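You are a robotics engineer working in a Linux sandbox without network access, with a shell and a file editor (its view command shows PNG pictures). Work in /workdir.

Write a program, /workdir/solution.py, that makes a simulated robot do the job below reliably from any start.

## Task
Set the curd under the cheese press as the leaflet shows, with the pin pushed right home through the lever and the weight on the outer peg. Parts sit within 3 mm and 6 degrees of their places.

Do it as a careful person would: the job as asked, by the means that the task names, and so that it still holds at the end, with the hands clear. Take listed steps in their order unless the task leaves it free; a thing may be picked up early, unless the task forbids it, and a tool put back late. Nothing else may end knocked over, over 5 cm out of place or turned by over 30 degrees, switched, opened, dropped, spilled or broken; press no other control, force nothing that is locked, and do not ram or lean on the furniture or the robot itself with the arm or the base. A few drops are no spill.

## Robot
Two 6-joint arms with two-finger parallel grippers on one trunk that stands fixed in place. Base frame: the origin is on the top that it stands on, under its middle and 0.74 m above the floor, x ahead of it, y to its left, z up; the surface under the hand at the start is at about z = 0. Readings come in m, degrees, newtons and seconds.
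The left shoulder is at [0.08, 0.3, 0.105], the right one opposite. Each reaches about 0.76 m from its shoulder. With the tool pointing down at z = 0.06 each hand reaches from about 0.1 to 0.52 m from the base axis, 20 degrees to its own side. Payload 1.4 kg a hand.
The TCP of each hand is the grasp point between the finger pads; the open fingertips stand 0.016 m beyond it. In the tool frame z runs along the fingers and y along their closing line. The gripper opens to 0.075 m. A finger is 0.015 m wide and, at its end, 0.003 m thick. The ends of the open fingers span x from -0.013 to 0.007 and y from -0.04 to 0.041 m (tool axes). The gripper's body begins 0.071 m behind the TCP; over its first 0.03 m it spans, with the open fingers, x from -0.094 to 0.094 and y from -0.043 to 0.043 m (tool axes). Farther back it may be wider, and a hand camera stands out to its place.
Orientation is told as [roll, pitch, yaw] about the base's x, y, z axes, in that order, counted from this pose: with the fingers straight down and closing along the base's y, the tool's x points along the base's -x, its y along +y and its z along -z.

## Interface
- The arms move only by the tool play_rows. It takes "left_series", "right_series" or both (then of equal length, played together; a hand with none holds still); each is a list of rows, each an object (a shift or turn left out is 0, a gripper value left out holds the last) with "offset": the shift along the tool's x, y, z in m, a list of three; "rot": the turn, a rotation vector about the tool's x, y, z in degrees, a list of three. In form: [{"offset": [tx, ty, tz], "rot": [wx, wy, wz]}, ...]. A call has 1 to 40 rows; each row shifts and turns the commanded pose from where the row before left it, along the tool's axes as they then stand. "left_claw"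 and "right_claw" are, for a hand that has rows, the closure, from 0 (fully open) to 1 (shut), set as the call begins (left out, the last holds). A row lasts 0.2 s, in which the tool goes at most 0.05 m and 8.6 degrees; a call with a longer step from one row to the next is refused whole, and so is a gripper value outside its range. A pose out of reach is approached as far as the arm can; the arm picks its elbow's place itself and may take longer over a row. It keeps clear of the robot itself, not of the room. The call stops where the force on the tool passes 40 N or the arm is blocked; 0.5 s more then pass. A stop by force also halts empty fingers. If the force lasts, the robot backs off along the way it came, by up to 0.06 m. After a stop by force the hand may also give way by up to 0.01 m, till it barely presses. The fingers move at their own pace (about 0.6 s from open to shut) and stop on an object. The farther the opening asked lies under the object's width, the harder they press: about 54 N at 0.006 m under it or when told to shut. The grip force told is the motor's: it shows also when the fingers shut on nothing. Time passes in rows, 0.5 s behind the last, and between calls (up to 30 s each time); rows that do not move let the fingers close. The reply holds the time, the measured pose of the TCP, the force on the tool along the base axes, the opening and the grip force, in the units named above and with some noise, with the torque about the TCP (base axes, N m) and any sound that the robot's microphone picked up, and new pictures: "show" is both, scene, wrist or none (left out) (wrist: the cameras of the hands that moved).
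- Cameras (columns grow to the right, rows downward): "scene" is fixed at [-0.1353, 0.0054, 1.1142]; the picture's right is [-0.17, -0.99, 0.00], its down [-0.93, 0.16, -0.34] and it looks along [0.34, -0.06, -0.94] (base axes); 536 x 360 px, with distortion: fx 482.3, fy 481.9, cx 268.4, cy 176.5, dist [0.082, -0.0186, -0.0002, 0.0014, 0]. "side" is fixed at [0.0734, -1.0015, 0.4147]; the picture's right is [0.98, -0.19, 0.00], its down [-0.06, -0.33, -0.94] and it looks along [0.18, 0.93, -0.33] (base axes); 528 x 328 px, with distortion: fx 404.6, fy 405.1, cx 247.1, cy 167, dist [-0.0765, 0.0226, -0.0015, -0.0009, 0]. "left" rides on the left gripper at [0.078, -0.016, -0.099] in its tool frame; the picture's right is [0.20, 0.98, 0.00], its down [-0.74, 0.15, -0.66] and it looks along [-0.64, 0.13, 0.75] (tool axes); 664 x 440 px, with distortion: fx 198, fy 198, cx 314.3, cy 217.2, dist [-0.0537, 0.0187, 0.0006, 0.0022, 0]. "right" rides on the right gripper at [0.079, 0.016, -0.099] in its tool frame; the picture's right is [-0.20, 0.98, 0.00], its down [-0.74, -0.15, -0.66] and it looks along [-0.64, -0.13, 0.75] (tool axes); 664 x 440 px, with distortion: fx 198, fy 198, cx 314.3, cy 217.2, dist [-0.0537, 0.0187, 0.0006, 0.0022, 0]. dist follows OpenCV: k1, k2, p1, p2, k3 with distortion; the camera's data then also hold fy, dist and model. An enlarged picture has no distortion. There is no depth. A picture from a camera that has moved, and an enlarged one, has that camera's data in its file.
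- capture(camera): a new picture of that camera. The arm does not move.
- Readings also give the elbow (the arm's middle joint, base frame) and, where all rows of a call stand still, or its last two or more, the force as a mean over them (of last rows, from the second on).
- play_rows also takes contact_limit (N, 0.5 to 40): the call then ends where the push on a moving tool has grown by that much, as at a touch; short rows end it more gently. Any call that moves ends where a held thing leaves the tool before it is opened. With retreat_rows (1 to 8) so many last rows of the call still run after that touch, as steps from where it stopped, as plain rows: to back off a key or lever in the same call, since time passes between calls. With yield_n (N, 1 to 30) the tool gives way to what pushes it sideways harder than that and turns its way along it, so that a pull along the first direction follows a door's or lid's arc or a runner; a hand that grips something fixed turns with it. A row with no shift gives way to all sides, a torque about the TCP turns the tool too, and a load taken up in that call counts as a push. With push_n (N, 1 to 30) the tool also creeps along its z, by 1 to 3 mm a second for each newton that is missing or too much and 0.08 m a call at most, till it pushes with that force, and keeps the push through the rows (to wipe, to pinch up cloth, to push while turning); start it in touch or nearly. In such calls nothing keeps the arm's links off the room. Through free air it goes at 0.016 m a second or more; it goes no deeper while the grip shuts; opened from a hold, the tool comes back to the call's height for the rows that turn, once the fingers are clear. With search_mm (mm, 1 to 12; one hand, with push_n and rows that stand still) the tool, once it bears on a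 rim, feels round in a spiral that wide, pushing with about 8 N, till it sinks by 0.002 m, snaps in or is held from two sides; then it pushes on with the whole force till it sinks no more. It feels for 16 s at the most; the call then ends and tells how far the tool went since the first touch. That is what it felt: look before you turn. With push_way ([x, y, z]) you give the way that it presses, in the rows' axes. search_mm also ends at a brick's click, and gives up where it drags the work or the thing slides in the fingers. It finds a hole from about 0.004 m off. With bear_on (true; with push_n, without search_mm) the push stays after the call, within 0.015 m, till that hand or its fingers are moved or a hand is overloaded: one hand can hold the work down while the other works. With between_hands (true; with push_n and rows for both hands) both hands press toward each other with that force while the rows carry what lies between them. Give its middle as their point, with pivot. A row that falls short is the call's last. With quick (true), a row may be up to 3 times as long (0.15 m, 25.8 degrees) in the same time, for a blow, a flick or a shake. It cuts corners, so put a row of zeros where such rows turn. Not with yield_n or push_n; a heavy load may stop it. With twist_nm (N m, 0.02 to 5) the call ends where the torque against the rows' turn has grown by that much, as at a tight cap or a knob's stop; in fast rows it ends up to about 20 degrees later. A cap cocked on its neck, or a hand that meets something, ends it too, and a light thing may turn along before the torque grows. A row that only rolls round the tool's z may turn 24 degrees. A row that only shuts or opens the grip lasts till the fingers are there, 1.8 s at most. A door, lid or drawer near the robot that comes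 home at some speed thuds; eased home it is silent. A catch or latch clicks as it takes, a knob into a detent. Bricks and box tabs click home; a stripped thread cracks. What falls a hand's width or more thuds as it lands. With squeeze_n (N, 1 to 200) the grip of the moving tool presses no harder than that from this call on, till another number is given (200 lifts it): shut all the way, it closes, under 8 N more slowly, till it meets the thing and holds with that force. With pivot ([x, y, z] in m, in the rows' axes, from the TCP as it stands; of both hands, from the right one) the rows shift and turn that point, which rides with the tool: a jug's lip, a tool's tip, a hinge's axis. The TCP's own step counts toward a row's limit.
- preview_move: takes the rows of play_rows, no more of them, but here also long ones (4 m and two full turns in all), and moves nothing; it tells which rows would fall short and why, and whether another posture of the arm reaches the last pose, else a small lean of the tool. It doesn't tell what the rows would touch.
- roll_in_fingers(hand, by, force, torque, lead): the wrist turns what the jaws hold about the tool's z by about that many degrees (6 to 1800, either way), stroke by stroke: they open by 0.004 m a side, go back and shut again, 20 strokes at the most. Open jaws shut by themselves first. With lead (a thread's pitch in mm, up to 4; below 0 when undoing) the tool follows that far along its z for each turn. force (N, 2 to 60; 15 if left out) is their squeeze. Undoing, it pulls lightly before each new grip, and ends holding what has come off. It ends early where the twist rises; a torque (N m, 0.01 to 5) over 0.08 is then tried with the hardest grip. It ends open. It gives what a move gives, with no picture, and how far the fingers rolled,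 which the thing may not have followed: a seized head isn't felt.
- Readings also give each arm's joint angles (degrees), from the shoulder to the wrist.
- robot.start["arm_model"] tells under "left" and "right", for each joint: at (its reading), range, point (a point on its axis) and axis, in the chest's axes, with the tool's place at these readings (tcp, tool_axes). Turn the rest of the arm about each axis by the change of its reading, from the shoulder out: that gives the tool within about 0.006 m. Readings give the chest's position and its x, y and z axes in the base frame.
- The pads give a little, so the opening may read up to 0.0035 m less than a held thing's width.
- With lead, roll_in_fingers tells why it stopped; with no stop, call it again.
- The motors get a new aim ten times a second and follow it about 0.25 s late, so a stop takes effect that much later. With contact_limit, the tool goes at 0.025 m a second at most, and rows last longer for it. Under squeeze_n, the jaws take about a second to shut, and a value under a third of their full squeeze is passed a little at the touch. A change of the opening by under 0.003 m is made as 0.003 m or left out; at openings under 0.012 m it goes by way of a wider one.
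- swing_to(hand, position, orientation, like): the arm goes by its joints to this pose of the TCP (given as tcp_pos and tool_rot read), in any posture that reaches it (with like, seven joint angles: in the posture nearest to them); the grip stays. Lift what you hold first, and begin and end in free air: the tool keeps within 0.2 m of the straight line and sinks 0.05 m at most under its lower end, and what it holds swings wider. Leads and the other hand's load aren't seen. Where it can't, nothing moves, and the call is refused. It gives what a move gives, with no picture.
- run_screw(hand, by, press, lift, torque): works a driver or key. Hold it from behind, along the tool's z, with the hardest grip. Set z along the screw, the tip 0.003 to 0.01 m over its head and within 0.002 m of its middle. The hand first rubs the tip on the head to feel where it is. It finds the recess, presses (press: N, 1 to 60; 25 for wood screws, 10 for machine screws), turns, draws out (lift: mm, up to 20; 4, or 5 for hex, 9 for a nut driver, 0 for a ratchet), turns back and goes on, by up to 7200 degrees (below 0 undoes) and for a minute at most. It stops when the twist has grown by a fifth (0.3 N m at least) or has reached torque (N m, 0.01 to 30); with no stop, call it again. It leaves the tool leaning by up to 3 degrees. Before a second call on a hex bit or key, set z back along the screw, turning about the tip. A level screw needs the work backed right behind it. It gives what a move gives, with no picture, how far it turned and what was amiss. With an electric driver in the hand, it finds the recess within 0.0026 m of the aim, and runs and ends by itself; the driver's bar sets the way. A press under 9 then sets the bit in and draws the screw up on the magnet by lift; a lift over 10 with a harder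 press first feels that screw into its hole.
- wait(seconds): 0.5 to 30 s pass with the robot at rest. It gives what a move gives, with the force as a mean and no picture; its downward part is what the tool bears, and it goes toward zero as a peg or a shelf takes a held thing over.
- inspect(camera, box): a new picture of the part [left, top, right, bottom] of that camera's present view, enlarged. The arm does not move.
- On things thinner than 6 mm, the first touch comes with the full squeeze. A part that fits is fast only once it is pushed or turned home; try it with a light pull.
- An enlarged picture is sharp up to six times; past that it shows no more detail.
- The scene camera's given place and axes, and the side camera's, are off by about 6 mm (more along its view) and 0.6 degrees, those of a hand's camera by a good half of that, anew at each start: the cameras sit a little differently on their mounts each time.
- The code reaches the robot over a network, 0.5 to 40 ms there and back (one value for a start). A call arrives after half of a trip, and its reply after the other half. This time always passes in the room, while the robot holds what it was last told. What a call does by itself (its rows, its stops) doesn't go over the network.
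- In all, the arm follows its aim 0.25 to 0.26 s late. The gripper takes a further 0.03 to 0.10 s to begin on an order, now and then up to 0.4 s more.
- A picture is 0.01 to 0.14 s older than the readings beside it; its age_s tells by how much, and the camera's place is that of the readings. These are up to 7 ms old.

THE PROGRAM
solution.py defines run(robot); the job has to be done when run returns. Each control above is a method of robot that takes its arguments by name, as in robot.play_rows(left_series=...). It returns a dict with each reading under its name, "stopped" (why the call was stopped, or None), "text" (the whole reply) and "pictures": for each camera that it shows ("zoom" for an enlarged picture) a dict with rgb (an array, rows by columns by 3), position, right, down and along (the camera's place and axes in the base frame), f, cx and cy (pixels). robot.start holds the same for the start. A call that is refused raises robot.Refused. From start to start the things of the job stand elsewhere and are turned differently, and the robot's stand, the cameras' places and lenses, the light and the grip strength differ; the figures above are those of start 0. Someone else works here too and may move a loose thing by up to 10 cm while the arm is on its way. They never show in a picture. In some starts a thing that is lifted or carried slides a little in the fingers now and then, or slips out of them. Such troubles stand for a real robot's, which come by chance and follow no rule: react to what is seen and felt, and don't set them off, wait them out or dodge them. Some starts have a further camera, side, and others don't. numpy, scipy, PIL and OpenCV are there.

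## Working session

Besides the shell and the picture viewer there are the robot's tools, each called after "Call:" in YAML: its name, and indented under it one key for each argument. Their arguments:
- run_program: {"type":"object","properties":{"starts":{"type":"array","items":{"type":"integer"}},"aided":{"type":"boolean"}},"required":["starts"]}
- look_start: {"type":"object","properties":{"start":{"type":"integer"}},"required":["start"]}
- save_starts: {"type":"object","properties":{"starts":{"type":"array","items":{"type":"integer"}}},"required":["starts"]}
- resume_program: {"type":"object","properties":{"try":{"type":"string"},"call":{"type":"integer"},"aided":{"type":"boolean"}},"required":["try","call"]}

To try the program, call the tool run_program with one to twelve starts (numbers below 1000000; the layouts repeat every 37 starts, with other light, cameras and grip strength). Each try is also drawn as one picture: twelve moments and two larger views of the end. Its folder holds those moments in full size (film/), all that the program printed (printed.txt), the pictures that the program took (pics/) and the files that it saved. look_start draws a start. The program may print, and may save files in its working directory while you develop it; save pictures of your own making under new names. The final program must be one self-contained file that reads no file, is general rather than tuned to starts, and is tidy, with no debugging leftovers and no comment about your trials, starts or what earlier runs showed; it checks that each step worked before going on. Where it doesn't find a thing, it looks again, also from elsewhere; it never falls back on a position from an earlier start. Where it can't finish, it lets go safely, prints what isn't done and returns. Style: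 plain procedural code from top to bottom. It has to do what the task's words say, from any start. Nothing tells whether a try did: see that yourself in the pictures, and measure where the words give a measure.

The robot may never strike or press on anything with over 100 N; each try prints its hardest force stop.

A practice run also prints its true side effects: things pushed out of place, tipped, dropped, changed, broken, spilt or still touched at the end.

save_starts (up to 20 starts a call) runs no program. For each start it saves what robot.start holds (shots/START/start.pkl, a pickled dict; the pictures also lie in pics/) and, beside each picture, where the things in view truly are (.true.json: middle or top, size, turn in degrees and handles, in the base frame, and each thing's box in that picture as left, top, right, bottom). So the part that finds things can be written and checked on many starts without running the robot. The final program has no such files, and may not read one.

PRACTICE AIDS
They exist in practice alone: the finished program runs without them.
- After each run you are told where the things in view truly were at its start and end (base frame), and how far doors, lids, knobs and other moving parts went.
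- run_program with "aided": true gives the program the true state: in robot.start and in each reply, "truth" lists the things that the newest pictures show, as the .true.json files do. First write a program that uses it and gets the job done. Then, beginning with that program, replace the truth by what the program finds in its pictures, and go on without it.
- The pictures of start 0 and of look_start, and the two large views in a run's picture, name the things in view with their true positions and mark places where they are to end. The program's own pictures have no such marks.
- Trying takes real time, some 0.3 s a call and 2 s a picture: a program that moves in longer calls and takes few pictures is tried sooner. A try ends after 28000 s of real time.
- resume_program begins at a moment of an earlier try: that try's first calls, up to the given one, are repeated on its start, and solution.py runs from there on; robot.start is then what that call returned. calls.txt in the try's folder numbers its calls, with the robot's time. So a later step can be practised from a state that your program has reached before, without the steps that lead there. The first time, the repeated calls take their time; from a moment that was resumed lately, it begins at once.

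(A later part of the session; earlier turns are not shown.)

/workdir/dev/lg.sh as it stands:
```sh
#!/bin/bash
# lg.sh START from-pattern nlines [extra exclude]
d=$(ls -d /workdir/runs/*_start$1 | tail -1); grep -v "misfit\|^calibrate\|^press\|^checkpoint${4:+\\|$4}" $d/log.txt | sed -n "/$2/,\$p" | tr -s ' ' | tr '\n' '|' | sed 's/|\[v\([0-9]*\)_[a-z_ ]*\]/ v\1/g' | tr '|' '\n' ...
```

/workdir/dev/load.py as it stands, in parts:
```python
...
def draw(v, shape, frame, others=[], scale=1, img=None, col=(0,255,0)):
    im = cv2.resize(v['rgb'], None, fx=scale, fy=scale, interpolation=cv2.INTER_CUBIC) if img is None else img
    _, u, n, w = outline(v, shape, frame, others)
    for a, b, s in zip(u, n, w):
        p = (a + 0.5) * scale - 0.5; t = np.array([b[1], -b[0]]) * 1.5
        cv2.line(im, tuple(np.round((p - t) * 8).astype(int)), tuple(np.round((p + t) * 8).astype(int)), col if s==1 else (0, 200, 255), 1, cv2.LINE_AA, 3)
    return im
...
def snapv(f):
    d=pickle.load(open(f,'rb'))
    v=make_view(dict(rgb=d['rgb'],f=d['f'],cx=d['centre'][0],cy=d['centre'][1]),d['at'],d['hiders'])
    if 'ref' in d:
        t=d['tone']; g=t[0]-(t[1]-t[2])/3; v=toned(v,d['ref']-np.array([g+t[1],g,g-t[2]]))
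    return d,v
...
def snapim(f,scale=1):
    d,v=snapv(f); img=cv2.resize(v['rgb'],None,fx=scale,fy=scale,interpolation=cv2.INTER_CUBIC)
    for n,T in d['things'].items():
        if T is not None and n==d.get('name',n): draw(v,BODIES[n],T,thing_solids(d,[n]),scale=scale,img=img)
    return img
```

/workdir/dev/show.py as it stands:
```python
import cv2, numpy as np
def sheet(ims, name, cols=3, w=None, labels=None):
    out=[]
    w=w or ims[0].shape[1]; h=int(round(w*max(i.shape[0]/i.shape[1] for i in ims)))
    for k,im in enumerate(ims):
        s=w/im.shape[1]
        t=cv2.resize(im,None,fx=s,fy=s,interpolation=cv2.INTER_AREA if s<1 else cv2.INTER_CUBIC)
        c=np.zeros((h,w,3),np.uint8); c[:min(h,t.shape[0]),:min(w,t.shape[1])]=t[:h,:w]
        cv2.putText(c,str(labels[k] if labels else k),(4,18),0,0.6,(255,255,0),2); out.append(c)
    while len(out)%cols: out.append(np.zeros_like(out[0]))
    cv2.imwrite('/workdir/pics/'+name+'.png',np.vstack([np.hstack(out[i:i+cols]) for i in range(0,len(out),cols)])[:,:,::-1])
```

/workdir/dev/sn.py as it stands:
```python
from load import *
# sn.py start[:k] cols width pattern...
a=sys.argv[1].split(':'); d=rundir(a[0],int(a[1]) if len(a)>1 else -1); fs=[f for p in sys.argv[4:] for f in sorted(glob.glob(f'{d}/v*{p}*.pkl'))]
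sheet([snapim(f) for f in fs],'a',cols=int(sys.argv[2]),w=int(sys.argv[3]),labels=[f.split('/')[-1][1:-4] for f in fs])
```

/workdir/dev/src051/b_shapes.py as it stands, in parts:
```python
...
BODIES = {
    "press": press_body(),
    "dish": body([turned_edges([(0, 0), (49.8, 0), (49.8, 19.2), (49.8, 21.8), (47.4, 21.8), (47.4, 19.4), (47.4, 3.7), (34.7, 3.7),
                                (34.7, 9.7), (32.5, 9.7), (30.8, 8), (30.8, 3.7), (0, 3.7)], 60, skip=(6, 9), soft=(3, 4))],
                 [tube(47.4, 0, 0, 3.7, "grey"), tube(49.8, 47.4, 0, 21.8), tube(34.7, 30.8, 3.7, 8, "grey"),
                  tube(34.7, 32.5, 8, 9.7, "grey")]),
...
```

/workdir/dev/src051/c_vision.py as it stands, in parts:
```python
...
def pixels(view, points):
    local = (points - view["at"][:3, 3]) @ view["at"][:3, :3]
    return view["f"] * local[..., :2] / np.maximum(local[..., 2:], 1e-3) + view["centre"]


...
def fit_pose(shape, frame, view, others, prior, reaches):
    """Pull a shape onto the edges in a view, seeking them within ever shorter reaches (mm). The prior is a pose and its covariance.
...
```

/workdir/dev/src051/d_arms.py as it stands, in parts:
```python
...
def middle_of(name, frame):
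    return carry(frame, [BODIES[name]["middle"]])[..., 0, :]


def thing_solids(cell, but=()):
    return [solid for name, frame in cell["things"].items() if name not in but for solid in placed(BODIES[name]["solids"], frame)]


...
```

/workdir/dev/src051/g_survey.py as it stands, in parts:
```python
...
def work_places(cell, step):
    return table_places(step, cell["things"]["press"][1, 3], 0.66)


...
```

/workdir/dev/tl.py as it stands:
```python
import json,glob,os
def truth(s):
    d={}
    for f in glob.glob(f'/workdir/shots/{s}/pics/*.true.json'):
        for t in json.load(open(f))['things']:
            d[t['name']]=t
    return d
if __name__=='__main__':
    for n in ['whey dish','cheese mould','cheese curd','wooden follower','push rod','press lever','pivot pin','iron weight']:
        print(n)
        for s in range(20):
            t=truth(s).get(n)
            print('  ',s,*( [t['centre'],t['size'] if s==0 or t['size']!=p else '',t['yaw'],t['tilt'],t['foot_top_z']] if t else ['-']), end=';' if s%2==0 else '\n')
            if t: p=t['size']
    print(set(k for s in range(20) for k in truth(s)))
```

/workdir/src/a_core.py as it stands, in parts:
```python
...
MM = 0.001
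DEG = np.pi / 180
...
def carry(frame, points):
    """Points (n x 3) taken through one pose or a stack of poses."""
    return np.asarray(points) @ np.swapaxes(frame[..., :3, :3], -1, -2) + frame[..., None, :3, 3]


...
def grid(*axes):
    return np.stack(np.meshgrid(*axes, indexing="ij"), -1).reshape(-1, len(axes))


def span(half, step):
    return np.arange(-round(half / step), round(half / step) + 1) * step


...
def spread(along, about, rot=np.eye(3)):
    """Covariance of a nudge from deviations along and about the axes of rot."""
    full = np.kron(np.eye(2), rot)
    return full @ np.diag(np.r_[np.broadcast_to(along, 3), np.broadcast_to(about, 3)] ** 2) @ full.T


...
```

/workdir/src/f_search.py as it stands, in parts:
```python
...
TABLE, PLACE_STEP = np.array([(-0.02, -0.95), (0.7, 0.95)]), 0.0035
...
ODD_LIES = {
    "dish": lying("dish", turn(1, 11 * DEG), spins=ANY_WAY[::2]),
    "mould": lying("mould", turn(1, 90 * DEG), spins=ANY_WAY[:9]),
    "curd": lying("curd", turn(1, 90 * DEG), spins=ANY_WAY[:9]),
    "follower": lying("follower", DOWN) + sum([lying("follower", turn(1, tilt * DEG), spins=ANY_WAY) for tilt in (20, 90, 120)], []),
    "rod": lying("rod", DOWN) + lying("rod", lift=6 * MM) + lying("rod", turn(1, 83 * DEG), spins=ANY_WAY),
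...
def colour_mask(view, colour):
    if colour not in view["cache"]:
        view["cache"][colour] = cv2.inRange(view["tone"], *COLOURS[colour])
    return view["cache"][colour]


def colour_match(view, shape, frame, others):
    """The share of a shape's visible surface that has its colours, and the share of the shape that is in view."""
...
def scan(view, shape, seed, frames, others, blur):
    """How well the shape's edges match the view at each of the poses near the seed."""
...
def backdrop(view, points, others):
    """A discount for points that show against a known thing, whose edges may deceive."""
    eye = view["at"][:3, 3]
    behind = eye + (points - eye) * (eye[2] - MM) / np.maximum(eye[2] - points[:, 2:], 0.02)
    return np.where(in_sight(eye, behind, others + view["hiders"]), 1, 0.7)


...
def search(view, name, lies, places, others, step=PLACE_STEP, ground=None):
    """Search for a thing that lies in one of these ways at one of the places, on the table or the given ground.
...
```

```bash
cd /workdir; for p in dish mould curd follower rod lever pin weight; do echo -n "$p: "; cat runs/0[45]*_start*/log.txt 2>/dev/null | grep "^placed $p" | awk '{print $4 ($3=="True"?"":"F")}' | sort -n | head -14 | tr '\n' ' '; echo; done; cd dev; ./lg.sh 197 "===== rod" 400 ripening | sed -n '1,/===== lever/p' | grep -v "^settle\|^feel" | cut -c1-140 | head -120
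```

```text
dish: 0.75 0.76 0.77 0.77 0.78 0.78 0.78 0.79 0.79 0.8 0.8 0.8 0.8 0.81 
mould: 0.78 0.79 0.81 0.81 0.81 0.81 0.82 0.82 0.82 0.82 0.82 0.83 0.83 0.83 
curd: 0.55 0.55 0.6 0.7 0.71 0.74 0.76 0.8 0.8 0.8 0.8 0.81 0.81 0.82 
follower: 0.87 0.88 0.88 0.89 0.89 0.9 0.9 0.9 0.9 0.9 0.91 0.91 0.91 0.91 
rod: 0.17F 0.25F 0.31F 0.31F 0.34F 0.36F 0.39F 0.43 0.81 0.83 0.83 0.83 0.84 0.85 
lever: 0.61 0.62 0.63 0.63 0.64 0.64 0.64 0.64 0.65 0.65 0.65 0.66 0.66 0.66 
pin: 0.71 0.83 0.83 0.85 0.86 0.87 0.88 0.88 0.88 0.88 0.88 0.89 0.89 0.9 
weight: 0.9 0.92 0.92 0.93 0.93 0.94 0.94 0.94 0.94 0.94 0.94 0.95 0.95 0.95 
===== rod
choose rod [5.04 3.86] 6.54 left None
TEXT 230 play_rows ["right hand out of reach, approached as far as the arm can: row 7 (row 7: the arm can't take that pose from this posture
plan left 5.04 13 [-77. 26. 102. 4. 8. 3.] vetoes 0
look rod 0.81 [-2. -1.2 -1.8 0.1 0. -0. ] [ 145.3 -224.4 20.7] v062
plan left 4.91 13 [-78. 27. 102. 4. 8. 3.] vetoes 0
look rod 0.8 [ 0.4 -0.1 0.8 -0.1 0.1 -0. ] [ 145.7 -224.4 21.5] v063
plan left 4.97 13 [-78. 27. 102. 4. 8. 3.] vetoes 0
closed rod 0.0229 [-0.5 2.9 -0.6 0.3 0. -0. ]
TRUE push rod [145, -219, 57] 1 v064
grip rod 0.88 0.88 [ 0.6 -0.1 0.2 0.4 1.5 -0.4] 0.0229
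plan left 2.52 0 [-70. 23. 80. 55. -49. -64.] vetoes 0
TRUE push rod [175, -166, 10] 83
TEXT 253 play_rows ['stopped in row 9 (left hand): the held thing left the tool; the commanded pose is now the measured one']
TROUBLE stopped in row 9 (left hand): the held thing left the tool; the commanded pose is now the measured one  v065
placed rod False 0.31 [-10.1 -11.4 8. 0.1 0.7 0. ] v066 v067
placed rod False 0.25 [12.1 -8.6 7.3 8.7 0.9 0.1] v068 v069
placed follower True 0.94 [-1.2 -0.6 0.4 0.1 0.6 -0. ] v070
seated follower [0.4 1.3 0.6]
===== rod
 leaning rod 0.47 0.46
survey {'leaflet': 0.9, 'cheeses': 0.73, 'dish': 0.95, 'curd': 0.91, 'lever': 0.81, 'follower': 0.85, 'pin': 0.79, 'slate': 0.92, 'weight': 
choose rod [-inf 5.97] 7.47 right None
plan right 5.97 16 [ -6. 17. 103. 43. -3. -3.] vetoes 0
look rod 0.18 [-0.5 -0.7 -0.1 0.7 0.8 -0. ] [ 431.2 -334.4 22.4] v072
 leaning rod 0.33 0.41
search near rod 0.41 v073
TROUBLE the rod is not where it was  v074
placed rod False 0.17 [ 1.3 -1.6 13.3 -0.9 -0.1 -0. ] v075 v076
placed rod False 0.36 [-2. -3.1 0.2 1. 0.3 0. ] v077 v078
placed follower True 0.95 [-1.3 -1.8 0.6 -0.3 0.3 0. ] v079
seated follower [0.6 2.2 0.4]
===== rod
 leaning rod 0.42 0.46
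survey {'leaflet': 0.91, 'cheeses': 0.75, 'dish': 0.95, 'curd': 0.91, 'lever': 0.8, 'follower': 0.85, 'pin': 0.81, 'slate': 0.93, 'weight': 
choose rod [-inf 5.91] 7.41 right None
plan right 5.91 16 [-28. 18. 104. 30. -2. -0.] vetoes 0
look rod 0.23 [-3.5 5.1 8.5 -5.8 -9.4 -0.3] [ 421.9 -490.7 29.1] v081
 leaning rod 0.36 0.38
search near rod 0.38 v082
TROUBLE the rod is not where it was  v083
placed rod False 0.34 [ 14.7 -11.2 -0.4 0.1 0.2 0. ] v084 v085
placed rod True 0.43 [ -2. -5.3 0.5 -10.5 -0.3 0. ] v086
seated rod [ 0.5 5.7 10.5] v087
placed follower True 0.92 [ 0.2 -2.8 0.7 -0.5 0.3 -0. ] v088
seated follower [0.7 2.8 0.5]
===== rod
choose rod [5.14 5.75] 7.25 right None
plan right 5.75 15 [38. 2. 99. 60. -4. 12.] vetoes 0
look rod 0.13 [-9. -7.7 13.5 0.1 0.2 -0. ] [289.1 -88.9 130.3] v089
 leaning rod 0.19 0.33
search near rod 0.33 v090
TROUBLE the rod is not where it was  v091
placed rod False 0.31 [ -1.1 -3.1 0.6 -10.8 -9. -0.1] v092 v093
placed rod False 0.39 [-0.4 1.4 0.6 0.9 0.6 -0. ] v094 v095
placed follower True 0.91 [-0.4 -1.6 0.4 -0.2 -0.1 0. ] v096
seated follower [0.4 1.7 0.2]
===== rod
 leaning rod 0.41 0.38
survey {'leaflet': 0.9, 'cheeses': 0.78, 'dish': 0.95, 'curd': 0.91, 'lever': 0.78, 'follower': 0.85, 'pin': 0.8, 'slate': 0.94, 'weight': 0
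 leaning rod 0.27 0.38
search near rod 0.38 v098
 leaning rod 0.29 0.4
search near rod 0.4 v099
search near rod 0.51 v100
 leaning rod 0.34 0.35
search near rod 0.35 v101
TEXT 360 play_rows ["right hand out of reach, approached as far as the arm can: row 7 (row 7: the arm can't take that pose from this posture
 leaning rod 0.27 0.28
search near rod 0.28 v102
 leaning rod 0.34 0.38
search near rod 0.38 v103
 leaning rod 0.35 0.43
search near rod 0.43 v104
 leaning rod 0.23 0.28
search near rod 0.28 v105
TEXT 378 play_rows ["left hand out of reach, approached as far as the arm can: row 7 (row 7: the arm can't take that pose from this posture;
 leaning rod 0.23 0.32
search near rod 0.32 v106
search near rod 0.52 v107
 leaning rod 0.26 0.36
search near rod 0.36 v108
 leaning rod 0.37 0.3
search near rod 0.37 v109
 leaning rod 0.29 0.3
search near rod 0.3 v110
 leaning rod 0.31 0.33
search near rod 0.33 v111
 leaning rod 0.29 0.34
search near rod 0.34 v112
 leaning rod 0.26 0.0
search near rod 0.26 v113
 leaning rod 0.35 0.0
search near rod 0.35 v114
 leaning rod 0.28 0.43
search near rod 0.43 v115
 leaning rod 0.3 0.4
search near rod 0.4 v116
 leaning rod 0.26 0.43
search near rod 0.43 v117
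choose rod [-inf 4.99] 6.49 right None
plan right 4.99 16 [-29. 28. 87. 50. -10. -25.] vetoes 0
look rod 0.22 [-1.9 -1.3 -0.5 -0.5 1.1 -0. ] [ 431.4 -497. 22. ] v118
 leaning rod 0.34 0.44
search near rod 0.44 v119
TROUBLE the rod cannot be taken as planned 
===== rod
choose rod [-inf -inf] -inf left None
 leaning rod 0.37 0.44
search near rod 0.44 v120
 leaning rod 0.4 0.44
search near rod 0.44 v121
 leaning rod 0.35 0.34
search near rod 0.35 v122
 leaning rod 0.35 0.36
search near rod 0.36 v123
 leaning rod 0.26 0.33
search near rod 0.33 v124
 leaning rod 0.24 0.38
search near rod 0.38 v125
```

```bash
cd /workdir; cat src/f_search.py src/g_survey.py | grep -v "#dbg$"
```

```text
# ---------------------------------------------------------------- finding things in a view

# Ranges of brightness, red over green and green over blue, as logarithms relative to the bare table.
COLOURS = {"wood": ((-1.6, 0.14, 0.14), (0.6, 0.42, 0.5)), "brass": ((-1.5, 0.05, 0.45), (0.8, 0.5, 1.8)),
           "orange": ((-1, 0.35, 0.42), (0.4, 0.6, 0.8)), "red": ((-1.5, 0.5, -0.25), (0.4, 2, 0.3)),
           "cream": ((0, -0.1, 0.03), (1.4, 0.1, 0.16)), "white": ((0.15, -0.14, -0.14), (1.4, 0.08, 0.08)),
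           "grey": ((-2.5, -0.1, -0.12), (1.2, 0.12, 0.1)), "black": ((-3, -0.12, -0.14), (-0.25, 0.12, 0.08))}
TABLE, PLACE_STEP = np.array([(-0.02, -0.95), (0.7, 0.95)]), 0.0035
ANY_WAY, FACING = np.arange(0, 360, 20) * DEG, np.arange(-110, -69, 20) * DEG


def lying(name, rot=np.eye(4), lift=0.0, spins=(0,)):
    """Poses of a thing, turned so and resting at that height, with its first solid over the origin."""
    key = (rot @ BODIES[name]["solids"][0]["at"])[:3, 3]
    rest = shift((-key[0], -key[1], lift - carry(rot, BODIES[name]["skin"])[:, 2].min())) @ rot
    return [turn(2, spin) @ rest for spin in spins]


USUAL_LIES = {name: lying(name) for name in ("dish", "mould", "follower", "rod", "weight", "slate")}
USUAL_LIES.update({name: lying(name, spins=FACING) for name in ("press", "leaflet", "cheeses")})
USUAL_LIES.update({name: lying(name, spins=ANY_WAY) for name in ("lever rest", "pin rest")})
USUAL_LIES["rod rest"] = lying("rod rest", spins=ANY_WAY[:5])
USUAL_LIES["curd"] = lying("curd") + lying("curd", lift=7 * MM) + lying("curd", turn(1, 13 * DEG), spins=ANY_WAY[::3])
USUAL_LIES["pin"] = lying("pin", turn(1, 90 * DEG), spins=ANY_WAY)
USUAL_LIES["lever"] = lying("lever", lift=14 * MM, spins=ANY_WAY)
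ODD_LIES = {
    "dish": lying("dish", turn(1, 11 * DEG), spins=ANY_WAY[::2]),
    "mould": lying("mould", turn(1, 90 * DEG), spins=ANY_WAY[:9]),
    "curd": lying("curd", turn(1, 90 * DEG), spins=ANY_WAY[:9]),
    "follower": lying("follower", DOWN) + sum([lying("follower", turn(1, tilt * DEG), spins=ANY_WAY) for tilt in (20, 90, 120)], []),
    "rod": lying("rod", DOWN) + lying("rod", lift=6 * MM) + lying("rod", turn(1, 83 * DEG), spins=ANY_WAY),
    "lever": sum([lying("lever", turn(*how), spins=ANY_WAY)
                  for how in ((0, 0), (0, 70 * DEG), (0, -70 * DEG), (0, 90 * DEG), (0, -90 * DEG), (1, 5 * DEG), (1, -5 * DEG))], []),
    "pin": lying("pin") + lying("pin", turn(1, 98 * DEG), spins=ANY_WAY) + lying("pin", turn(1, 90 * DEG), 13 * MM, ANY_WAY),
    "weight": lying("weight", DOWN) + lying("weight", turn(1, 90 * DEG), spins=ANY_WAY),
}
LEANING_LIES = {name: sum([lying(name, turn(1, tilt * DEG), spins=ANY_WAY if tilt % 180 else [0]) for tilt in range(0, most + 1, 10)], [])
                for name, most in dict(dish=50, mould=90, curd=90, follower=180, rod=180, pin=150, weight=180).items()}
LEANING_LIES["lever"] = sum([lying("lever", turn(1, pitch) @ turn(0, roll), spins=ANY_WAY)
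                             for pitch, roll in grid(span(8, 4), span(70, 35)) * DEG], [])
FOUND, SURE = 0.38, 0.55


def table_colour(view, others):
    height, width = view["rgb"].shape[:2]
    pixel = grid(np.linspace(5, width - 5, 30), np.linspace(5, height - 5, 20))
    eye, rays = view["at"][:3, 3], rays_through(view, pixel)
    points = eye - rays * eye[2] / np.minimum(rays[:, 2:], -1e-3)
    bare = in_picture(view, pixel) & (abs(points[:, :2] - (0.3, 0)) < (0.4, 0.65)).all(1) & in_sight(eye, points, others + view["hiders"])
    return np.median(sample(view["log"], pixel[bare] if bare.sum() > 10 else pixel), axis=0)


def toned(view, reference):
    """The view with its colours told relative to the bare table's."""
    tone = cv2.GaussianBlur(view["log"], (0, 0), 1.2)
    tone -= reference
    return dict(view, tone=cv2.transform(tone, np.array([[1 / 3, 1 / 3, 1 / 3], [1, -1, 0], [0, 1, -1]])))


def colour_mask(view, colour):
    if colour not in view["cache"]:
        view["cache"][colour] = cv2.inRange(view["tone"], *COLOURS[colour])
    return view["cache"][colour]


def colour_match(view, shape, frame, others):
    """The share of a shape's visible surface that has its colours, and the share of the shape that is in view."""
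    eye, skin, others = view["at"][:3, 3], carry(frame, shape["skin"]), others + view["hiders"]
    corners = pixels(view, skin)
    shown = in_picture(view, corners) & in_sight(eye, skin + 2 * MM * unit(eye - skin), others)
    pixel = grid(*np.linspace(corners.min(0).clip(0), np.minimum(corners.max(0), view["rgb"].shape[1::-1]), 36).T)
    rays = rays_through(view, pixel)
    depths = np.array([ray_depth(solid, eye, rays, 0.5 * MM) for solid in placed(shape["solids"], frame)])
    hit = np.isfinite(depths.min(0)) & in_picture(view, pixel)
    hit[hit] = in_sight(eye, eye + rays[hit] * (depths.min(0)[hit, None] - 2 * MM), others)
    right = np.concatenate([sample(colour_mask(view, solid["colour"]), pixel[hit & (depths.argmin(0) == k)])
                            for k, solid in enumerate(shape["solids"]) if solid["colour"]])
    return right.sum() / 255 / max(len(right), 1), shown.mean()


def scan(view, shape, seed, frames, others, blur):
    """How well the shape's edges match the view at each of the poses near the seed."""
    points, _, normal, weight = outline(view, shape, seed, others)
    if len(points) < 8:
        return np.zeros(len(frames))
    few = np.linspace(0, len(points) - 1, min(len(points), 70)).round().astype(int)
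    sizes, local, total = pixel_sizes(view, points[few]), carry(inverse(seed), points), np.zeros(len(frames))
    for size in np.unique(sizes):
        band = few[sizes == size]
        for batch in batches(len(frames), 1000):
            total[batch] += edge_match(view, pixels(view, carry(frames[batch], local[band])), normal[band], blur / size) @ weight[band]
    return total / max(weight[few].sum(), 20)


def spun(shape, seed, places, step, half_turn):
    """The seed pose with its first solid moved to each of the places, and spun a little about it."""
    key = (seed @ shape["solids"][0]["at"])[:3, 3]
    reach = np.linalg.norm((carry(seed, shape["skin"]) - key)[:, :2], axis=1).max()
    spins = turn(2, span(half_turn, 1.5 * step / reach)) @ shift(-key) @ seed
    return (shift(places)[:, None] @ spins).reshape(-1, 4, 4)


def depths_over(solids, places, height, way, inset=0.0):
    """How far it is to the nearest solid, straight up or down from this height over each place."""
    starts, depths = np.pad(places, ((0, 0), (0, 1)), constant_values=height), np.full(len(places), np.inf)
    for solid in solids:
        near = np.linalg.norm(places - solid["at"][:2, 3], axis=1) < solid["size"] - inset
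        depths[near] = np.minimum(depths[near], ray_depth(solid, starts[near], way, inset) - inset)
    return depths


def relief(solids):
    """The height of the things on the table, as an image with a pixel for each step of the search."""
    columns, rows = np.ceil((TABLE[1] - TABLE[0]) / PLACE_STEP).astype(int)
    places = grid(range(rows), range(columns))[:, ::-1] * PLACE_STEP + TABLE[0]
    return (0.12 - depths_over(solids, places, 0.12, -Z, -MM)).clip(0).reshape(rows, columns).astype(np.float32)


def height_at(ground, places):
    return sample(ground, (places - TABLE[0]) / PLACE_STEP)


def perches(name, lie, places, ground):
    """The places, with heights, at which a part that lies so is borne at both its ends."""
    skin = carry(lie, BODIES[name]["skin"])
    below = grid(*[np.arange(low, high, PLACE_STEP) for low, high in zip(skin.min(0)[:2], skin.max(0)[:2])])
    underside = depths_over(placed(BODIES[name]["solids"], lie), below, 0, Z)
    ahead = (below - middle_of(name, lie)[:2]) @ (lie[:3, 0] if name == "lever" else np.cross(lie[:3, 1], Z))[:2]
    lifts = []
    for half in (ahead > 0, ahead <= 0):
        half &= np.isfinite(underside)
        lifts.append(np.concatenate([(height_at(ground, some[:, None] + below[half]) - underside[half]).max(1)
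                                     for some in np.array_split(places, 1 + len(places) // 2000)]))
    lift = np.maximum(*lifts)
    return np.c_[places, lift][(abs(lifts[0] - lifts[1]) < 4 * MM) & (lift < 0.1)]


def backdrop(view, points, others):
    """A discount for points that show against a known thing, whose edges may deceive."""
    eye = view["at"][:3, 3]
    behind = eye + (points - eye) * (eye[2] - MM) / np.maximum(eye[2] - points[:, 2:], 0.02)
    return np.where(in_sight(eye, behind, others + view["hiders"]), 1, 0.7)


def candidates(view, name, lies, places, others, step, ground):
    """The best-matching poses, spread over the places, where the thing's colour shows."""
    shape, eye = BODIES[name], view["at"][:3, 3]
    key_solid = shape["solids"][0]
    mask = cv2.blur(colour_mask(view, key_solid["colour"]), (9, 9))
    found, free = [], {}
    for lie in lies:
        height = round((lie @ key_solid["at"])[2, 3], 3)
        if height not in free or ground is not None:
            keys = height * Z + (np.pad(places, ((0, 0), (0, 1))) if ground is None else perches(name, lie, places, ground))
            keys = keys[(sample(mask, pixels(view, keys)) > 100) & in_picture(view, pixels(view, keys))]
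            keys = keys[in_sight(eye, keys, others + view["hiders"], -2 * MM)]
            free[height] = keys, backdrop(view, keys, others)
        keys, discount = free[height]
        patches = keys // (0.2 * eye[2]) @ (1, 100, 10000)
        for patch in np.unique(patches):
            here = patches == patch
            seed = shift(np.r_[keys[here, :2].mean(0), keys[here, 2].max() - height]) @ lie
            frames = spun(shape, seed, keys[here], step, 9 * DEG * (len(lies) > 1))
            scores = scan(view, shape, seed, frames, others, 0.7 * step).reshape(here.sum(), -1) * discount[here, None]
            for _ in range(3 if len(lies) == 1 else 1):
                found.append((scores.max(), frames[scores.argmax()].copy()))
                scores[np.linalg.norm(keys[here] - keys[here][scores.max(1).argmax()], axis=1) < 0.015] = -1
    found.sort(key=lambda item: -item[0])
    clear = [frame for score, frame in found[:40 + len(lies) // 4] if score > -1 and not overlaps(name, frame, others)]
    return clear[:16 if len(lies) == 1 else 8 + len(lies) // 8]


def merit(view, name, frame, others, share):
    """How sure it is that the thing lies so, from 0 to 1."""
    shape = BODIES[name]
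    colours, shown = colour_match(view, shape, frame, others)
    edges = scan(view, shape, frame, frame[None], others, MM)[0]
    discount = backdrop(view, carry(frame, shape["skin"]), others).mean()
    return (share + max(edges, 0)) / 2 * min(1, 0.2 + 1.3 * colours) * min(1, 0.3 + 0.9 * shown) * discount


def overlaps(name, frame, others):
    """Whether a thing would be partly inside another."""
    skin = carry(frame, BODIES[name]["skin"])
    near = [solid for solid in others if distance_to(solid, frame[:3, 3]) < 2 * BODIES[name]["size"]]
    depth = np.min([distance_to(solid, skin) for solid in near] + [np.ones(len(skin))], axis=0)
    return depth.min() < -6 * MM or (depth < -0.5 * MM).mean() > 0.15


def search(view, name, lies, places, others, step=PLACE_STEP, ground=None):
    """Search for a thing that lies in one of these ways at one of the places, on the table or the given ground.

    Gives the best find's merit and pose.
    """
    shape, best, leeway = BODIES[name], (0, None), 1 if ground is None else 2.5
    for frame in candidates(view, name, lies, places, others, step, ground):
        key = (frame @ shape["solids"][0]["at"])[:3, 3]
        around = span(2 * step, step / 3)
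        frames = spun(shape, frame, key + grid(around, around, [0]), step / 3, 2 * step / shape["size"])
        frame = frames[scan(view, shape, frame, frames, others, step / 4).argmax()]
        prior = frame, spread(np.array([5, 5, 1.5 * leeway]) * MM, np.array([2 * leeway, 2 * leeway, 5]) * DEG)
        frame, _, share = fit_pose(shape, frame, view, others, prior, (2, 1.5, 1) + (1, 1) * (ground is not None))
        best = max(best, (merit(view, name, frame, others, share), frame), key=lambda item: item[0])
    return best


def search_any_way(view, name, places, others):
    """Search for a thing as it usually lies; failing that, as it may lie after a fall, and then on other things or against them."""
    best = search(view, name, USUAL_LIES[name], places, others)
    if name in ODD_LIES and best[0] < SURE:
        worth, frame = search(view, name, ODD_LIES[name], places, others)
        best = max(best, (0.9 * worth, frame), key=lambda find: find[0])
    if name in ODD_LIES and best[0] < 0.5:
        ground, mask = relief(others), colour_mask(view, BODIES[name]["solids"][0]["colour"])
        uneven = height_at(cv2.dilate(ground, np.ones((1 + 2 * int(BODIES[name]["size"] / PLACE_STEP),) * 2)), places) > 0
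        coloured = np.any([sample(mask, pixels(view, np.pad(places, ((0, 0), (0, 1))) + z * Z))
                           for z in np.arange(0.01, 0.12, 0.01)], axis=0)
        worth, frame = search(view, name, LEANING_LIES[name], places[uneven & coloured], others, ground=ground)
        best = max(best, (0.9 * worth, frame), key=lambda find: find[0])
    return best


def refit(view, name, frame, others):
    """Fit a thing anew that is about where it was thought to be. Gives its merit, its pose and the share of its edges found."""
    shape, tilts = BODIES[name], span(1, 1) * 4 * MM / BODIES[name]["size"]
    turns = grid([0], span(6, 2) * DEG, span(4, 2) * DEG) if name == "lever" else grid(tilts, tilts, [0])
    turned = frame @ shift(shape["middle"]) @ twist(np.pad(turns, ((0, 0), (3, 0)))) @ shift(-shape["middle"])
    starts, fits = [frame], []
    for height in span(0.014, 0.007):
        frames = shift(grid(span(0.012, 0.002), span(0.012, 0.002), [height]))[:, None] @ turned
        above = carry(turned, shape["skin"])[..., 2].min(1) + height > -5 * MM
        if above.any():
            scores = scan(view, shape, frame, frames[:, above].reshape(-1, 4, 4), others, 1.5 * MM).reshape(len(frames), -1)
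            starts.append(frames[:, above].reshape(-1, 4, 4)[(scores - 0.2 * abs(turns[above]).sum(1)).argmax()])
    for start in starts:
        prior = start, spread_at(start, start @ shift(shape["middle"]), spread((4 * MM, 4 * MM, 3 * MM), 3 * DEG))
        fitted, _, share = fit_pose(shape, start, view, others, prior, (4, 3, 2, 1.5, 1, 0.7))
        fits.append((merit(view, name, fitted, others, share) * (1 if start is frame else 0.95), fitted, share))
    return max(fits, key=lambda fit: fit[0])


# ---------------------------------------------------------------- the scene camera

SEARCH_ORDER = ("leaflet", "cheeses", "dish", "curd", "lever", "follower", "pin", "slate", "weight", "mould",
                "pin rest", "rod rest", "lever rest", "rod")
# The room that the arms may use, about the press.
WALLS = [block((450, -900, 0), (650, 900, 900)), block((-700, 680, 0), (650, 900, 900)), block((-700, -950, 0), (650, -750, 900))]


def robot_solids(cell):
    return TRUNK + [solid for arm in cell["arms"].values() for solid in arm_solids(arm)]


def table_places(step, middle=0.0, half=1.0):
    """Places all over the table, or over a stretch of it round about some y."""
    places = grid(*[np.arange(low, high, step) for low, high in TABLE.T])
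    return places[abs(places[:, 1] - middle) < half]


def work_places(cell, step):
    return table_places(step, cell["things"]["press"][1, 3], 0.66)


def scene_view(cell):
    """The table as the scene camera shows it, joined from enlarged pictures."""
    robot, picture = cell["robot"], cell["robot"].start["pictures"]["scene"]
    view = make_view(picture, cell["scene"], [])
    pixel = pixels(view, np.pad(table_places(0.02), ((0, 0), (0, 1))))
    pixel = pixel[in_picture(view, pixel)]
    size = np.array(picture["rgb"].shape[1::-1])
    tile = size * 1.1 * MM / pixel_sizes(view, 0.3 * X)
    low, high = pixel.min(0), pixel.max(0)
    counts = np.ceil((high - low) / tile / 0.95).astype(int)
    tiles = []
    for corner in grid(*[np.linspace(low[k], high[k] - tile[k], counts[k]) for k in (0, 1)]):
        if ((pixel > corner) & (pixel < corner + tile)).all(1).sum() > 3:
            box = np.r_[corner - 4, corner + tile + 4].clip(0, np.tile(size, 2)).round().astype(int).tolist()
            tiles.append(robot.inspect(camera="scene", box=box)["pictures"]["zoom"])
    view = plan_view(tiles, cell["scene"], robot_solids(cell))
    return toned(view, table_colour(view, thing_solids(cell)))


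def levelled(frame):
    """The pose set upright on the table."""
    return shift(frame[:3, 3] * (1, 1, 0)) @ turn(2, np.arctan2(frame[1, 0], frame[0, 0]))


def tidy_pose(name, frame):
    """A turned part's pose with its y axis level, and quite upright if it nearly is."""
    if name == "lever" or name not in ODD_LIES:
        return frame
    axis, middle = frame[:3, 2], BODIES[name]["middle"]
    if abs(axis[2]) > np.cos(3 * DEG):
        axis = Z * np.sign(axis[2])
    rot = turn(2, np.arctan2(axis[1], axis[0])) @ turn(1, np.arccos(axis[2]))
    return shift(middle_of(name, frame)) @ rot @ shift(-middle)


def find_press(cell, view):
    """Find the press, and correct the scene camera so that the press stands level and the arms' feet are where they belong."""
    worth, press = search(view, "press", USUAL_LIES["press"], table_places(0.008, half=0.65), [], 0.008)
    if worth < 0.25:
        raise Trouble("the press is not to be seen")
    prior = press, spread((0.01, 0.01, 0.015), np.array([0.7, 0.7, 3]) * DEG)
    press = fit_pose(BODIES["press"], press, view, [], prior, (4, 3, 2, 2, 1, 1))[0]
    mend = levelled(press) @ inverse(press)
    level = dict(view, at=mend @ view["at"], hiders=MAST + [solid for arm in cell["arms"].values() for solid in arm_solids(arm)])
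    nudges = grid(span(0.045, 0.002), span(0.045, 0.002), [0], [0], [0], span(1.2 * DEG, 0.3 * DEG))
    feet = twist(nudges[(scan(level, FEET, np.eye(4), twist(nudges), [], 2 * MM) - 150 * nudges[:, 5] ** 2).argmax()])
    feet, _, share = fit_pose(FEET, feet, level, [], (feet, spread((0.01, 0.01, 1e-5), (1e-5, 1e-5, 0.3 * DEG))), (3, 2, 1))
    if share > 0.4:
        mend = inverse(feet) @ mend
    view["at"], cell["scene"] = mend @ view["at"], mend @ cell["scene"]
    cell["things"]["press"] = levelled(mend @ press)
    cell["walls"] = placed(WALLS, shift(cell["things"]["press"][:3, 3]))


def credible(cell, name):
    """The merit that a find needs, which rises with each place where the thing was sought in vain."""
    return min(FOUND + 0.06 * len(cell["empty"].get(name, [])), SURE)


def find_things(cell, view, names):
    """Find these things anew; doubtful finds yield to sure ones. One that does not show is taken to be hidden where it was."""
    before, doubtful = {name: cell["things"].pop(name) for name in names if name in cell["things"]}, {}
    for name in names:
        places = work_places(cell, PLACE_STEP)
        for empty in cell["empty"].get(name, []):
            places = places[np.linalg.norm(places - empty[:2], axis=1) > 0.02]
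        worth, frame = search_any_way(view, name, places, thing_solids(cell))
        if worth > credible(cell, name):
            (cell["things"] if worth > SURE else doubtful)[name] = tidy_pose(name, frame)
    for name, frame in doubtful.items():
        if not overlaps(name, frame, thing_solids(cell)):
            cell["things"][name] = frame
    for name, frame in before.items():
        cell["things"].setdefault(name, frame)


def survey(cell):
    """Lean both arms back, and find all that is not yet in the press."""
    for arm in cell["arms"].values():
        park(cell, arm)
    view = scene_view(cell)
    if "press" not in cell["things"]:
        find_press(cell, view)
    find_things(cell, view, [name for name in SEARCH_ORDER if name not in cell["fitted"]])
```

```bash
cd /workdir/dev; ./lg.sh 197 "===== rod" 600 ripening | sed -n '1,/===== lever/p' | grep -v "^settle\|^feel\|leaning" | cut -c1-140 | sed -n '85,140p'; export OMP_NUM_THREADS=1 OPENBLAS_NUM_THREADS=1; python sn.py 197 3 500 071_ 098_ 100_ 099_ 107_ 101_
```

```text
search near rod 0.44 v121
search near rod 0.35 v122
search near rod 0.36 v123
search near rod 0.33 v124
search near rod 0.38 v125
search near rod 0.28 v126
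search near rod 0.37 v127
search near rod 0.44 v128
search near rod 0.37 v129
search near rod 0.3 v130
search near rod 0.35 v131
search near rod 0.51 v132
search near rod 0.38 v133
search near rod 0.31 v134
search near rod 0.46 v135
search near rod 0.58 v136
TROUBLE the rod cannot be taken as it lies 
===== rod
choose rod [4.87 5.47] 6.97 right None
plan right 5.47 47 [ 71. -2. 133. 58. 8. -48.] vetoes 0
look rod 0.64 [-0.8 -0.3 0.7 -0.1 -0.2 1. ] [ 174.5 -167.1 10.1] v137
plan right 5.4 47 [ 71. -2. 134. 58. 8. -49.] vetoes 0
look rod 0.62 [ 0. 0.1 0.9 -0.5 -0.3 0.1] [ 174.5 -167. 10.8] v138
plan right 5.41 11 [ 71. -2. 134. 58. 8. -49.] vetoes 0
closed rod 0.0229 [-0. 0.6 -0.5 0.4 -0.1 0.1]
TRUE push rod [175, -166, 48] 83 v139
grip rod 0.92 0.92 [ 0.4 0.1 0.8 0.3 -0.1 -0.7] 0.0229
plan right 2.71 0 [ 36. -36. 153. -4. -11. 0.] vetoes 0
TRUE push rod [299, -85, 163] 1 v140
grip rod 0.91 0.91 [ 0.4 0.1 -0.7 0.1 -0.9 -0.2] 0.0229
TRUE push rod [299, -84, 143] 1 v141
host follower 0.85 [ 0.3 0.1 0. 0.1 -0. 0. ] v142 v143
grip rod 0.9 0.9 [ 0.1 0. -0.1 0. -0.3 -0. ] 0.0229
TRUE push rod [300, -83, 134] 1
TRUE push rod [300, -83, 132] 1
TRUE push rod [301, -83, 133] 1
TRUE push rod [301, -84, 133] 1
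TRUE push rod [301, -84, 135] 1
TRUE push rod [301, -84, 116] 2
grip rod 0.96 0.96 [-0.4 -0. 0.6 -0. 0.3 0. ] 0.0229
inside rod [0.3 0.3 0.7]
centre [-0.1 -0.7 -0. ] [ 0. -0.3 2.2]
TRUE push rod [301, -84, 117] 2
centre [-0.2 -0.6 -0. ] [1.6 0.8 0.5]
centred [-0.2 -0.6] [1.6 0.8 0.5]
TRUE push rod [301, -85, 116] 0 v145
placed rod True 0.93 [ 0.2 1.9 -0.5 0.3 0.4 0. ] v146
seated rod [-0.5 1.9 0.5]
===== lever
```

View /workdir/pics/a.png

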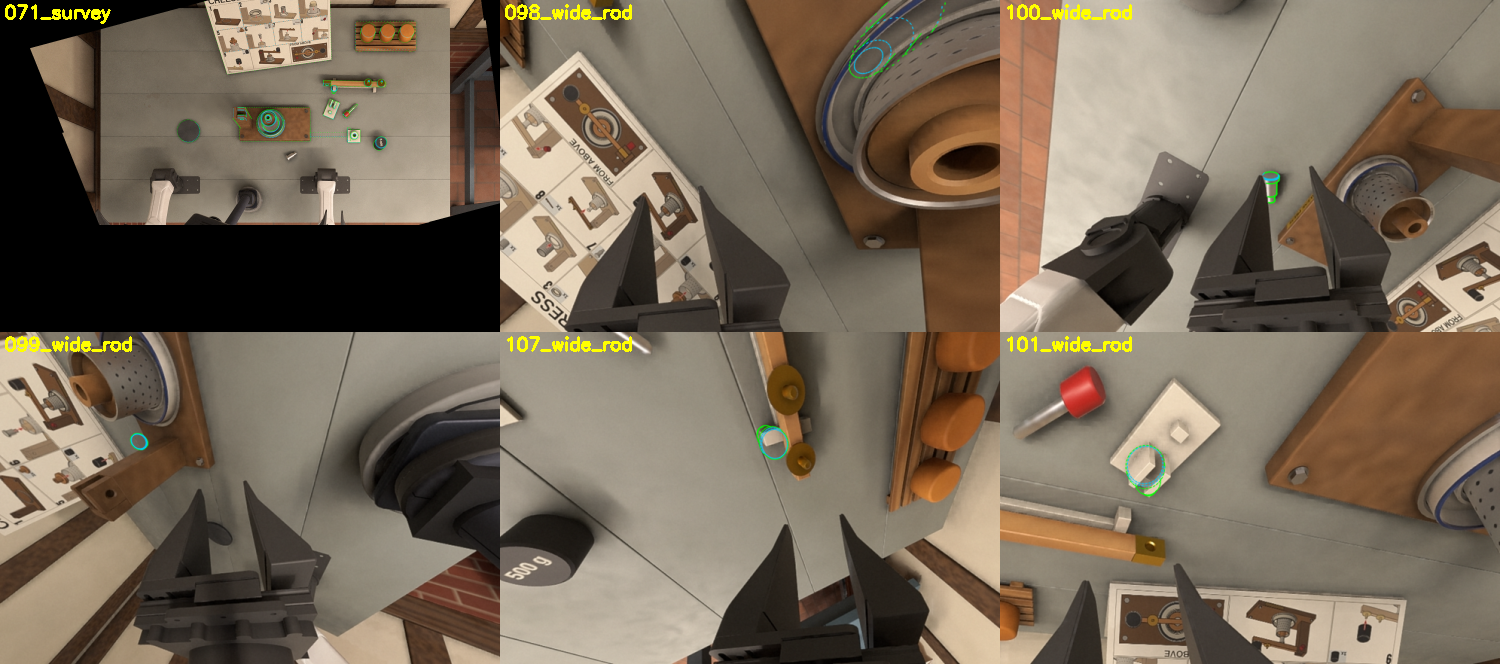

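```bash
cd /workdir/dev; cat load.py; cat t_surv2.py; cat sn.py | head -40; grep -n '"rod":' -A4 ../src/b_shapes.py; grep -n '"lever rest":\|"pin rest":\|"rod rest":' -A3 ../src/b_shapes.py; grep "^survey" ../runs/055_start197/log.txt
```

```text
import glob, pickle, sys, time
for _f in sorted(glob.glob('/workdir/src/[a-y]_*.py')): exec(compile(open(_f).read(), _f, 'exec'))
say=print
from show import sheet
from tl import truth
np.set_printoptions(precision=2,suppress=True,linewidth=170)
def draw(v, shape, frame, others=[], scale=1, img=None, col=(0,255,0)):
    im = cv2.resize(v['rgb'], None, fx=scale, fy=scale, interpolation=cv2.INTER_CUBIC) if img is None else img
    _, u, n, w = outline(v, shape, frame, others)
    for a, b, s in zip(u, n, w):
        p = (a + 0.5) * scale - 0.5; t = np.array([b[1], -b[0]]) * 1.5
        cv2.line(im, tuple(np.round((p - t) * 8).astype(int)), tuple(np.round((p + t) * 8).astype(int)), col if s==1 else (0, 200, 255), 1, cv2.LINE_AA, 3)
    return im
def mask(v, solids, img=None):
    H,W=v['rgb'].shape[:2]; u=grid(np.arange(H),np.arange(W))[:,::-1]; r=rays_through(v,u); e=v['at'][:3,3]
    d=np.array([ray_depth(s,e,r) for s in solids]); m=np.where(np.isfinite(d.min(0)),d.argmin(0)+1,0).reshape(H,W)
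    im=(v['rgb'] if img is None else img).copy(); b=(m!=np.roll(m,1,0))|(m!=np.roll(m,1,1)); im[b]=(0,255,0); return im
def start(s): return pickle.load(open(f'/workdir/shots/{s}/start.pkl','rb'))
def snapv(f):
    d=pickle.load(open(f,'rb'))
    v=make_view(dict(rgb=d['rgb'],f=d['f'],cx=d['centre'][0],cy=d['centre'][1]),d['at'],d['hiders'])
    if 'ref' in d:
        t=d['tone']; g=t[0]-(t[1]-t[2])/3; v=toned(v,d['ref']-np.array([g+t[1],g,g-t[2]]))
    return d,v
def rundir(s,k=-1): return sorted(glob.glob(f'/workdir/runs/*_start{s}'))[k]
def snapim(f,scale=1):
    d,v=snapv(f); img=cv2.resize(v['rgb'],None,fx=scale,fy=scale,interpolation=cv2.INTER_CUBIC)
    for n,T in d['things'].items():
        if T is not None and n==d.get('name',n): draw(v,BODIES[n],T,thing_solids(d,[n]),scale=scale,img=img)
    return img
from load import *
for d in sys.argv[1:]:
    f=sorted(glob.glob(f'/workdir/runs/{d}/v*_survey.pkl'))[0]; D,v=snapv(f)
    v['covered']=np.pad(cv2.erode((v['rgb'].max(2)>0).astype(np.uint8),np.ones((5,5)))[1:-1,1:-1],1)
    log=[]; say=lambda *a: log.append(a[1:])
    cell=dict(things={'press':D['things']['press']},empty={}); t0=time.time(); find_things(cell,v,SEARCH_ORDER)
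    diff={n:(round(float(np.linalg.norm(middle_of(n,cell['things'][n])-middle_of(n,D['things'][n]))*1000)) if n in cell['things'] and n in D['things'] else (n in D['things'],n in cell['things'])) for n in SEARCH_ORDER}
    print(d,{n:x for n,x in diff.items() if x not in (0,1,(False,False))},{k:round(float(x),2) for k,x in cell['worth'].items() if FOUND<x<SURE},'%.0fs'%(time.time()-t0),flush=True)
from load import *
# sn.py start[:k] cols width pattern...
a=sys.argv[1].split(':'); d=rundir(a[0],int(a[1]) if len(a)>1 else -1); fs=[f for p in sys.argv[4:] for f in sorted(glob.glob(f'{d}/v*{p}*.pkl'))]
sheet([snapim(f) for f in fs],'a',cols=int(sys.argv[2]),w=int(sys.argv[3]),labels=[f.split('/')[-1][1:-4] for f in fs])
215:    "rod": body([turned_edges([(0, 0), (4.1, 0), (6, 1), (6, 13.8), (9, 13.8), (9, 37.8), (12, 37.8), (12, 43), (11, 44), (0, 44)],
216-                              32, skip=(3, 5))],
217-                [tube(6, 0, 1, 14, "grey"), tube(9, 0, 13.8, 38, "grey"), tube(12, 0, 37.8, 43, "grey"), tube(11, 0, 43, 44, "grey"),
218-                 tube(4.1, 0, 0, 1)]),
219-    "lever": lever_body(),
226:    "lever rest": blocks_body([((-86, -25, 0), (-74, 25, 14)), ((74, -25, 0), (86, 25, 14)), ((-74, -9, 0), (74, 9, 6))], "white"),
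227:    "pin rest": blocks_body([((-22, -35, 0), (22, 35, 5)), ((-11, 5, 5), (-6, 28, 27)), ((6, 5, 5), (11, 28, 27)),
228-                             ((-5, -20, 5), (5, -12, 13))], "white"),
229:    "rod rest": body([block_edges((-25, -25, 0), (25, 25, 5), (10, 10, 0)),
230-                      turned_edges([(0, 5), (14, 5), (14, 20), (6.5, 20), (6.5, 5)], 32)],
231-                     [block((-25, -25, 0), (25, 25, 5), "white"), tube(14, 6.5, 5, 20, "white")]),
232-    "cheeses": body([block_edges((-120, -57, 0), (120, 57, 14), (20, 10, 0))]
survey {'leaflet': 0.9, 'cheeses': 0.74, 'dish': 0.95, 'curd': 0.91, 'lever': 0.79, 'follower': 0.85, 'pin': 0.83, 'slate': 0.93, 'weight': 0.9, 'mould': 0.73, 'pin rest': 0.7, 'rod rest': 0.86, 'lever rest': 0.51, 'rod': 0.93}
survey {'leaflet': 0.9, 'cheeses': 0.73, 'dish': 0.95, 'curd': 0.91, 'lever': 0.81, 'follower': 0.85, 'pin': 0.79, 'slate': 0.92, 'weight': 0.9, 'mould': 0.73, 'pin rest': 0.7, 'rod rest': 0.87, 'lever rest': 0.21, 'rod': 0.47}
survey {'leaflet': 0.91, 'cheeses': 0.75, 'dish': 0.95, 'curd': 0.91, 'lever': 0.8, 'follower': 0.85, 'pin': 0.81, 'slate': 0.93, 'weight': 0.89, 'mould': 0.73, 'pin rest': 0.69, 'rod rest': 0.87, 'lever rest': 0.23, 'rod': 0.46}
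survey {'leaflet': 0.9, 'cheeses': 0.78, 'dish': 0.95, 'curd': 0.91, 'lever': 0.78, 'follower': 0.85, 'pin': 0.8, 'slate': 0.94, 'weight': 0.89, 'mould': 0.73, 'pin rest': 0.69, 'rod rest': 0.87, 'lever rest': 0.25, 'rod': 0.41}
```

```bash
cd /workdir/dev; export OMP_NUM_THREADS=1 OPENBLAS_NUM_THREADS=1; cat > t_rod.py <<'E'
from load import *
D,v=snapv(glob.glob('/workdir/runs/055_start197/v071*')[0])
v['covered']=np.pad(cv2.erode((v['rgb'].max(2)>0).astype(np.uint8),np.ones((5,5)))[1:-1,1:-1],1)
others=thing_solids(D,['rod'])
pl=grid(span(0.03,PLACE_STEP),span(0.03,PLACE_STEP))+(0.175,-0.166)
w,f=search(v,'rod',ODD_LIES['rod'],pl,others); print(w,middle_of('rod',f),f[:3,2])
print(colour_match(v,BODIES['rod'],f,others),scan(v,BODIES['rod'],f,f[None],others,MM),fit_pose(BODIES['rod'],f,v,others,(f,spread(MM,DEG)),(1,))[2],backdrop(v,carry(f,BODIES['rod']['skin']),others).mean())
p=pixels(v,np.array([[0.175,-0.166,0.01]]))[0].astype(int)
im=draw(v,BODIES['rod'],f,others,scale=6); a=im[(p[1]-40)*6:(p[1]+40)*6,(p[0]-40)*6:(p[0]+40)*6]
b=cv2.resize(v['rgb'][p[1]-40:p[1]+40,p[0]-40:p[0]+40],None,fx=6,fy=6,interpolation=cv2.INTER_CUBIC)
m=cv2.resize(colour_mask(v,'grey')[p[1]-40:p[1]+40,p[0]-40:p[0]+40],None,fx=6,fy=6)
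w,f=search(v,'rod',ODD_LIES['rod'],work_places(D,PLACE_STEP),others); print(w,middle_of('rod',f),f[:3,2])
D2,v2=snapv(glob.glob('/workdir/runs/055_start197/v137*')[0])
sheet([a,b,np.dstack([m]*3),snapim(glob.glob('/workdir/runs/055_start197/v137*')[0])],'a',cols=4,w=400)
E
python t_rod.py
```

```text
0.5059359990491941 [ 0.18 -0.17  0.01] [-0.54  0.83  0.13]
(np.float64(1.0), np.float64(1.0)) [0.34] 0.6758893280632411 1.0
0.4564451426265522 [ 0.43 -0.33  0.03] [ 0.01 -0.    1.  ]
```

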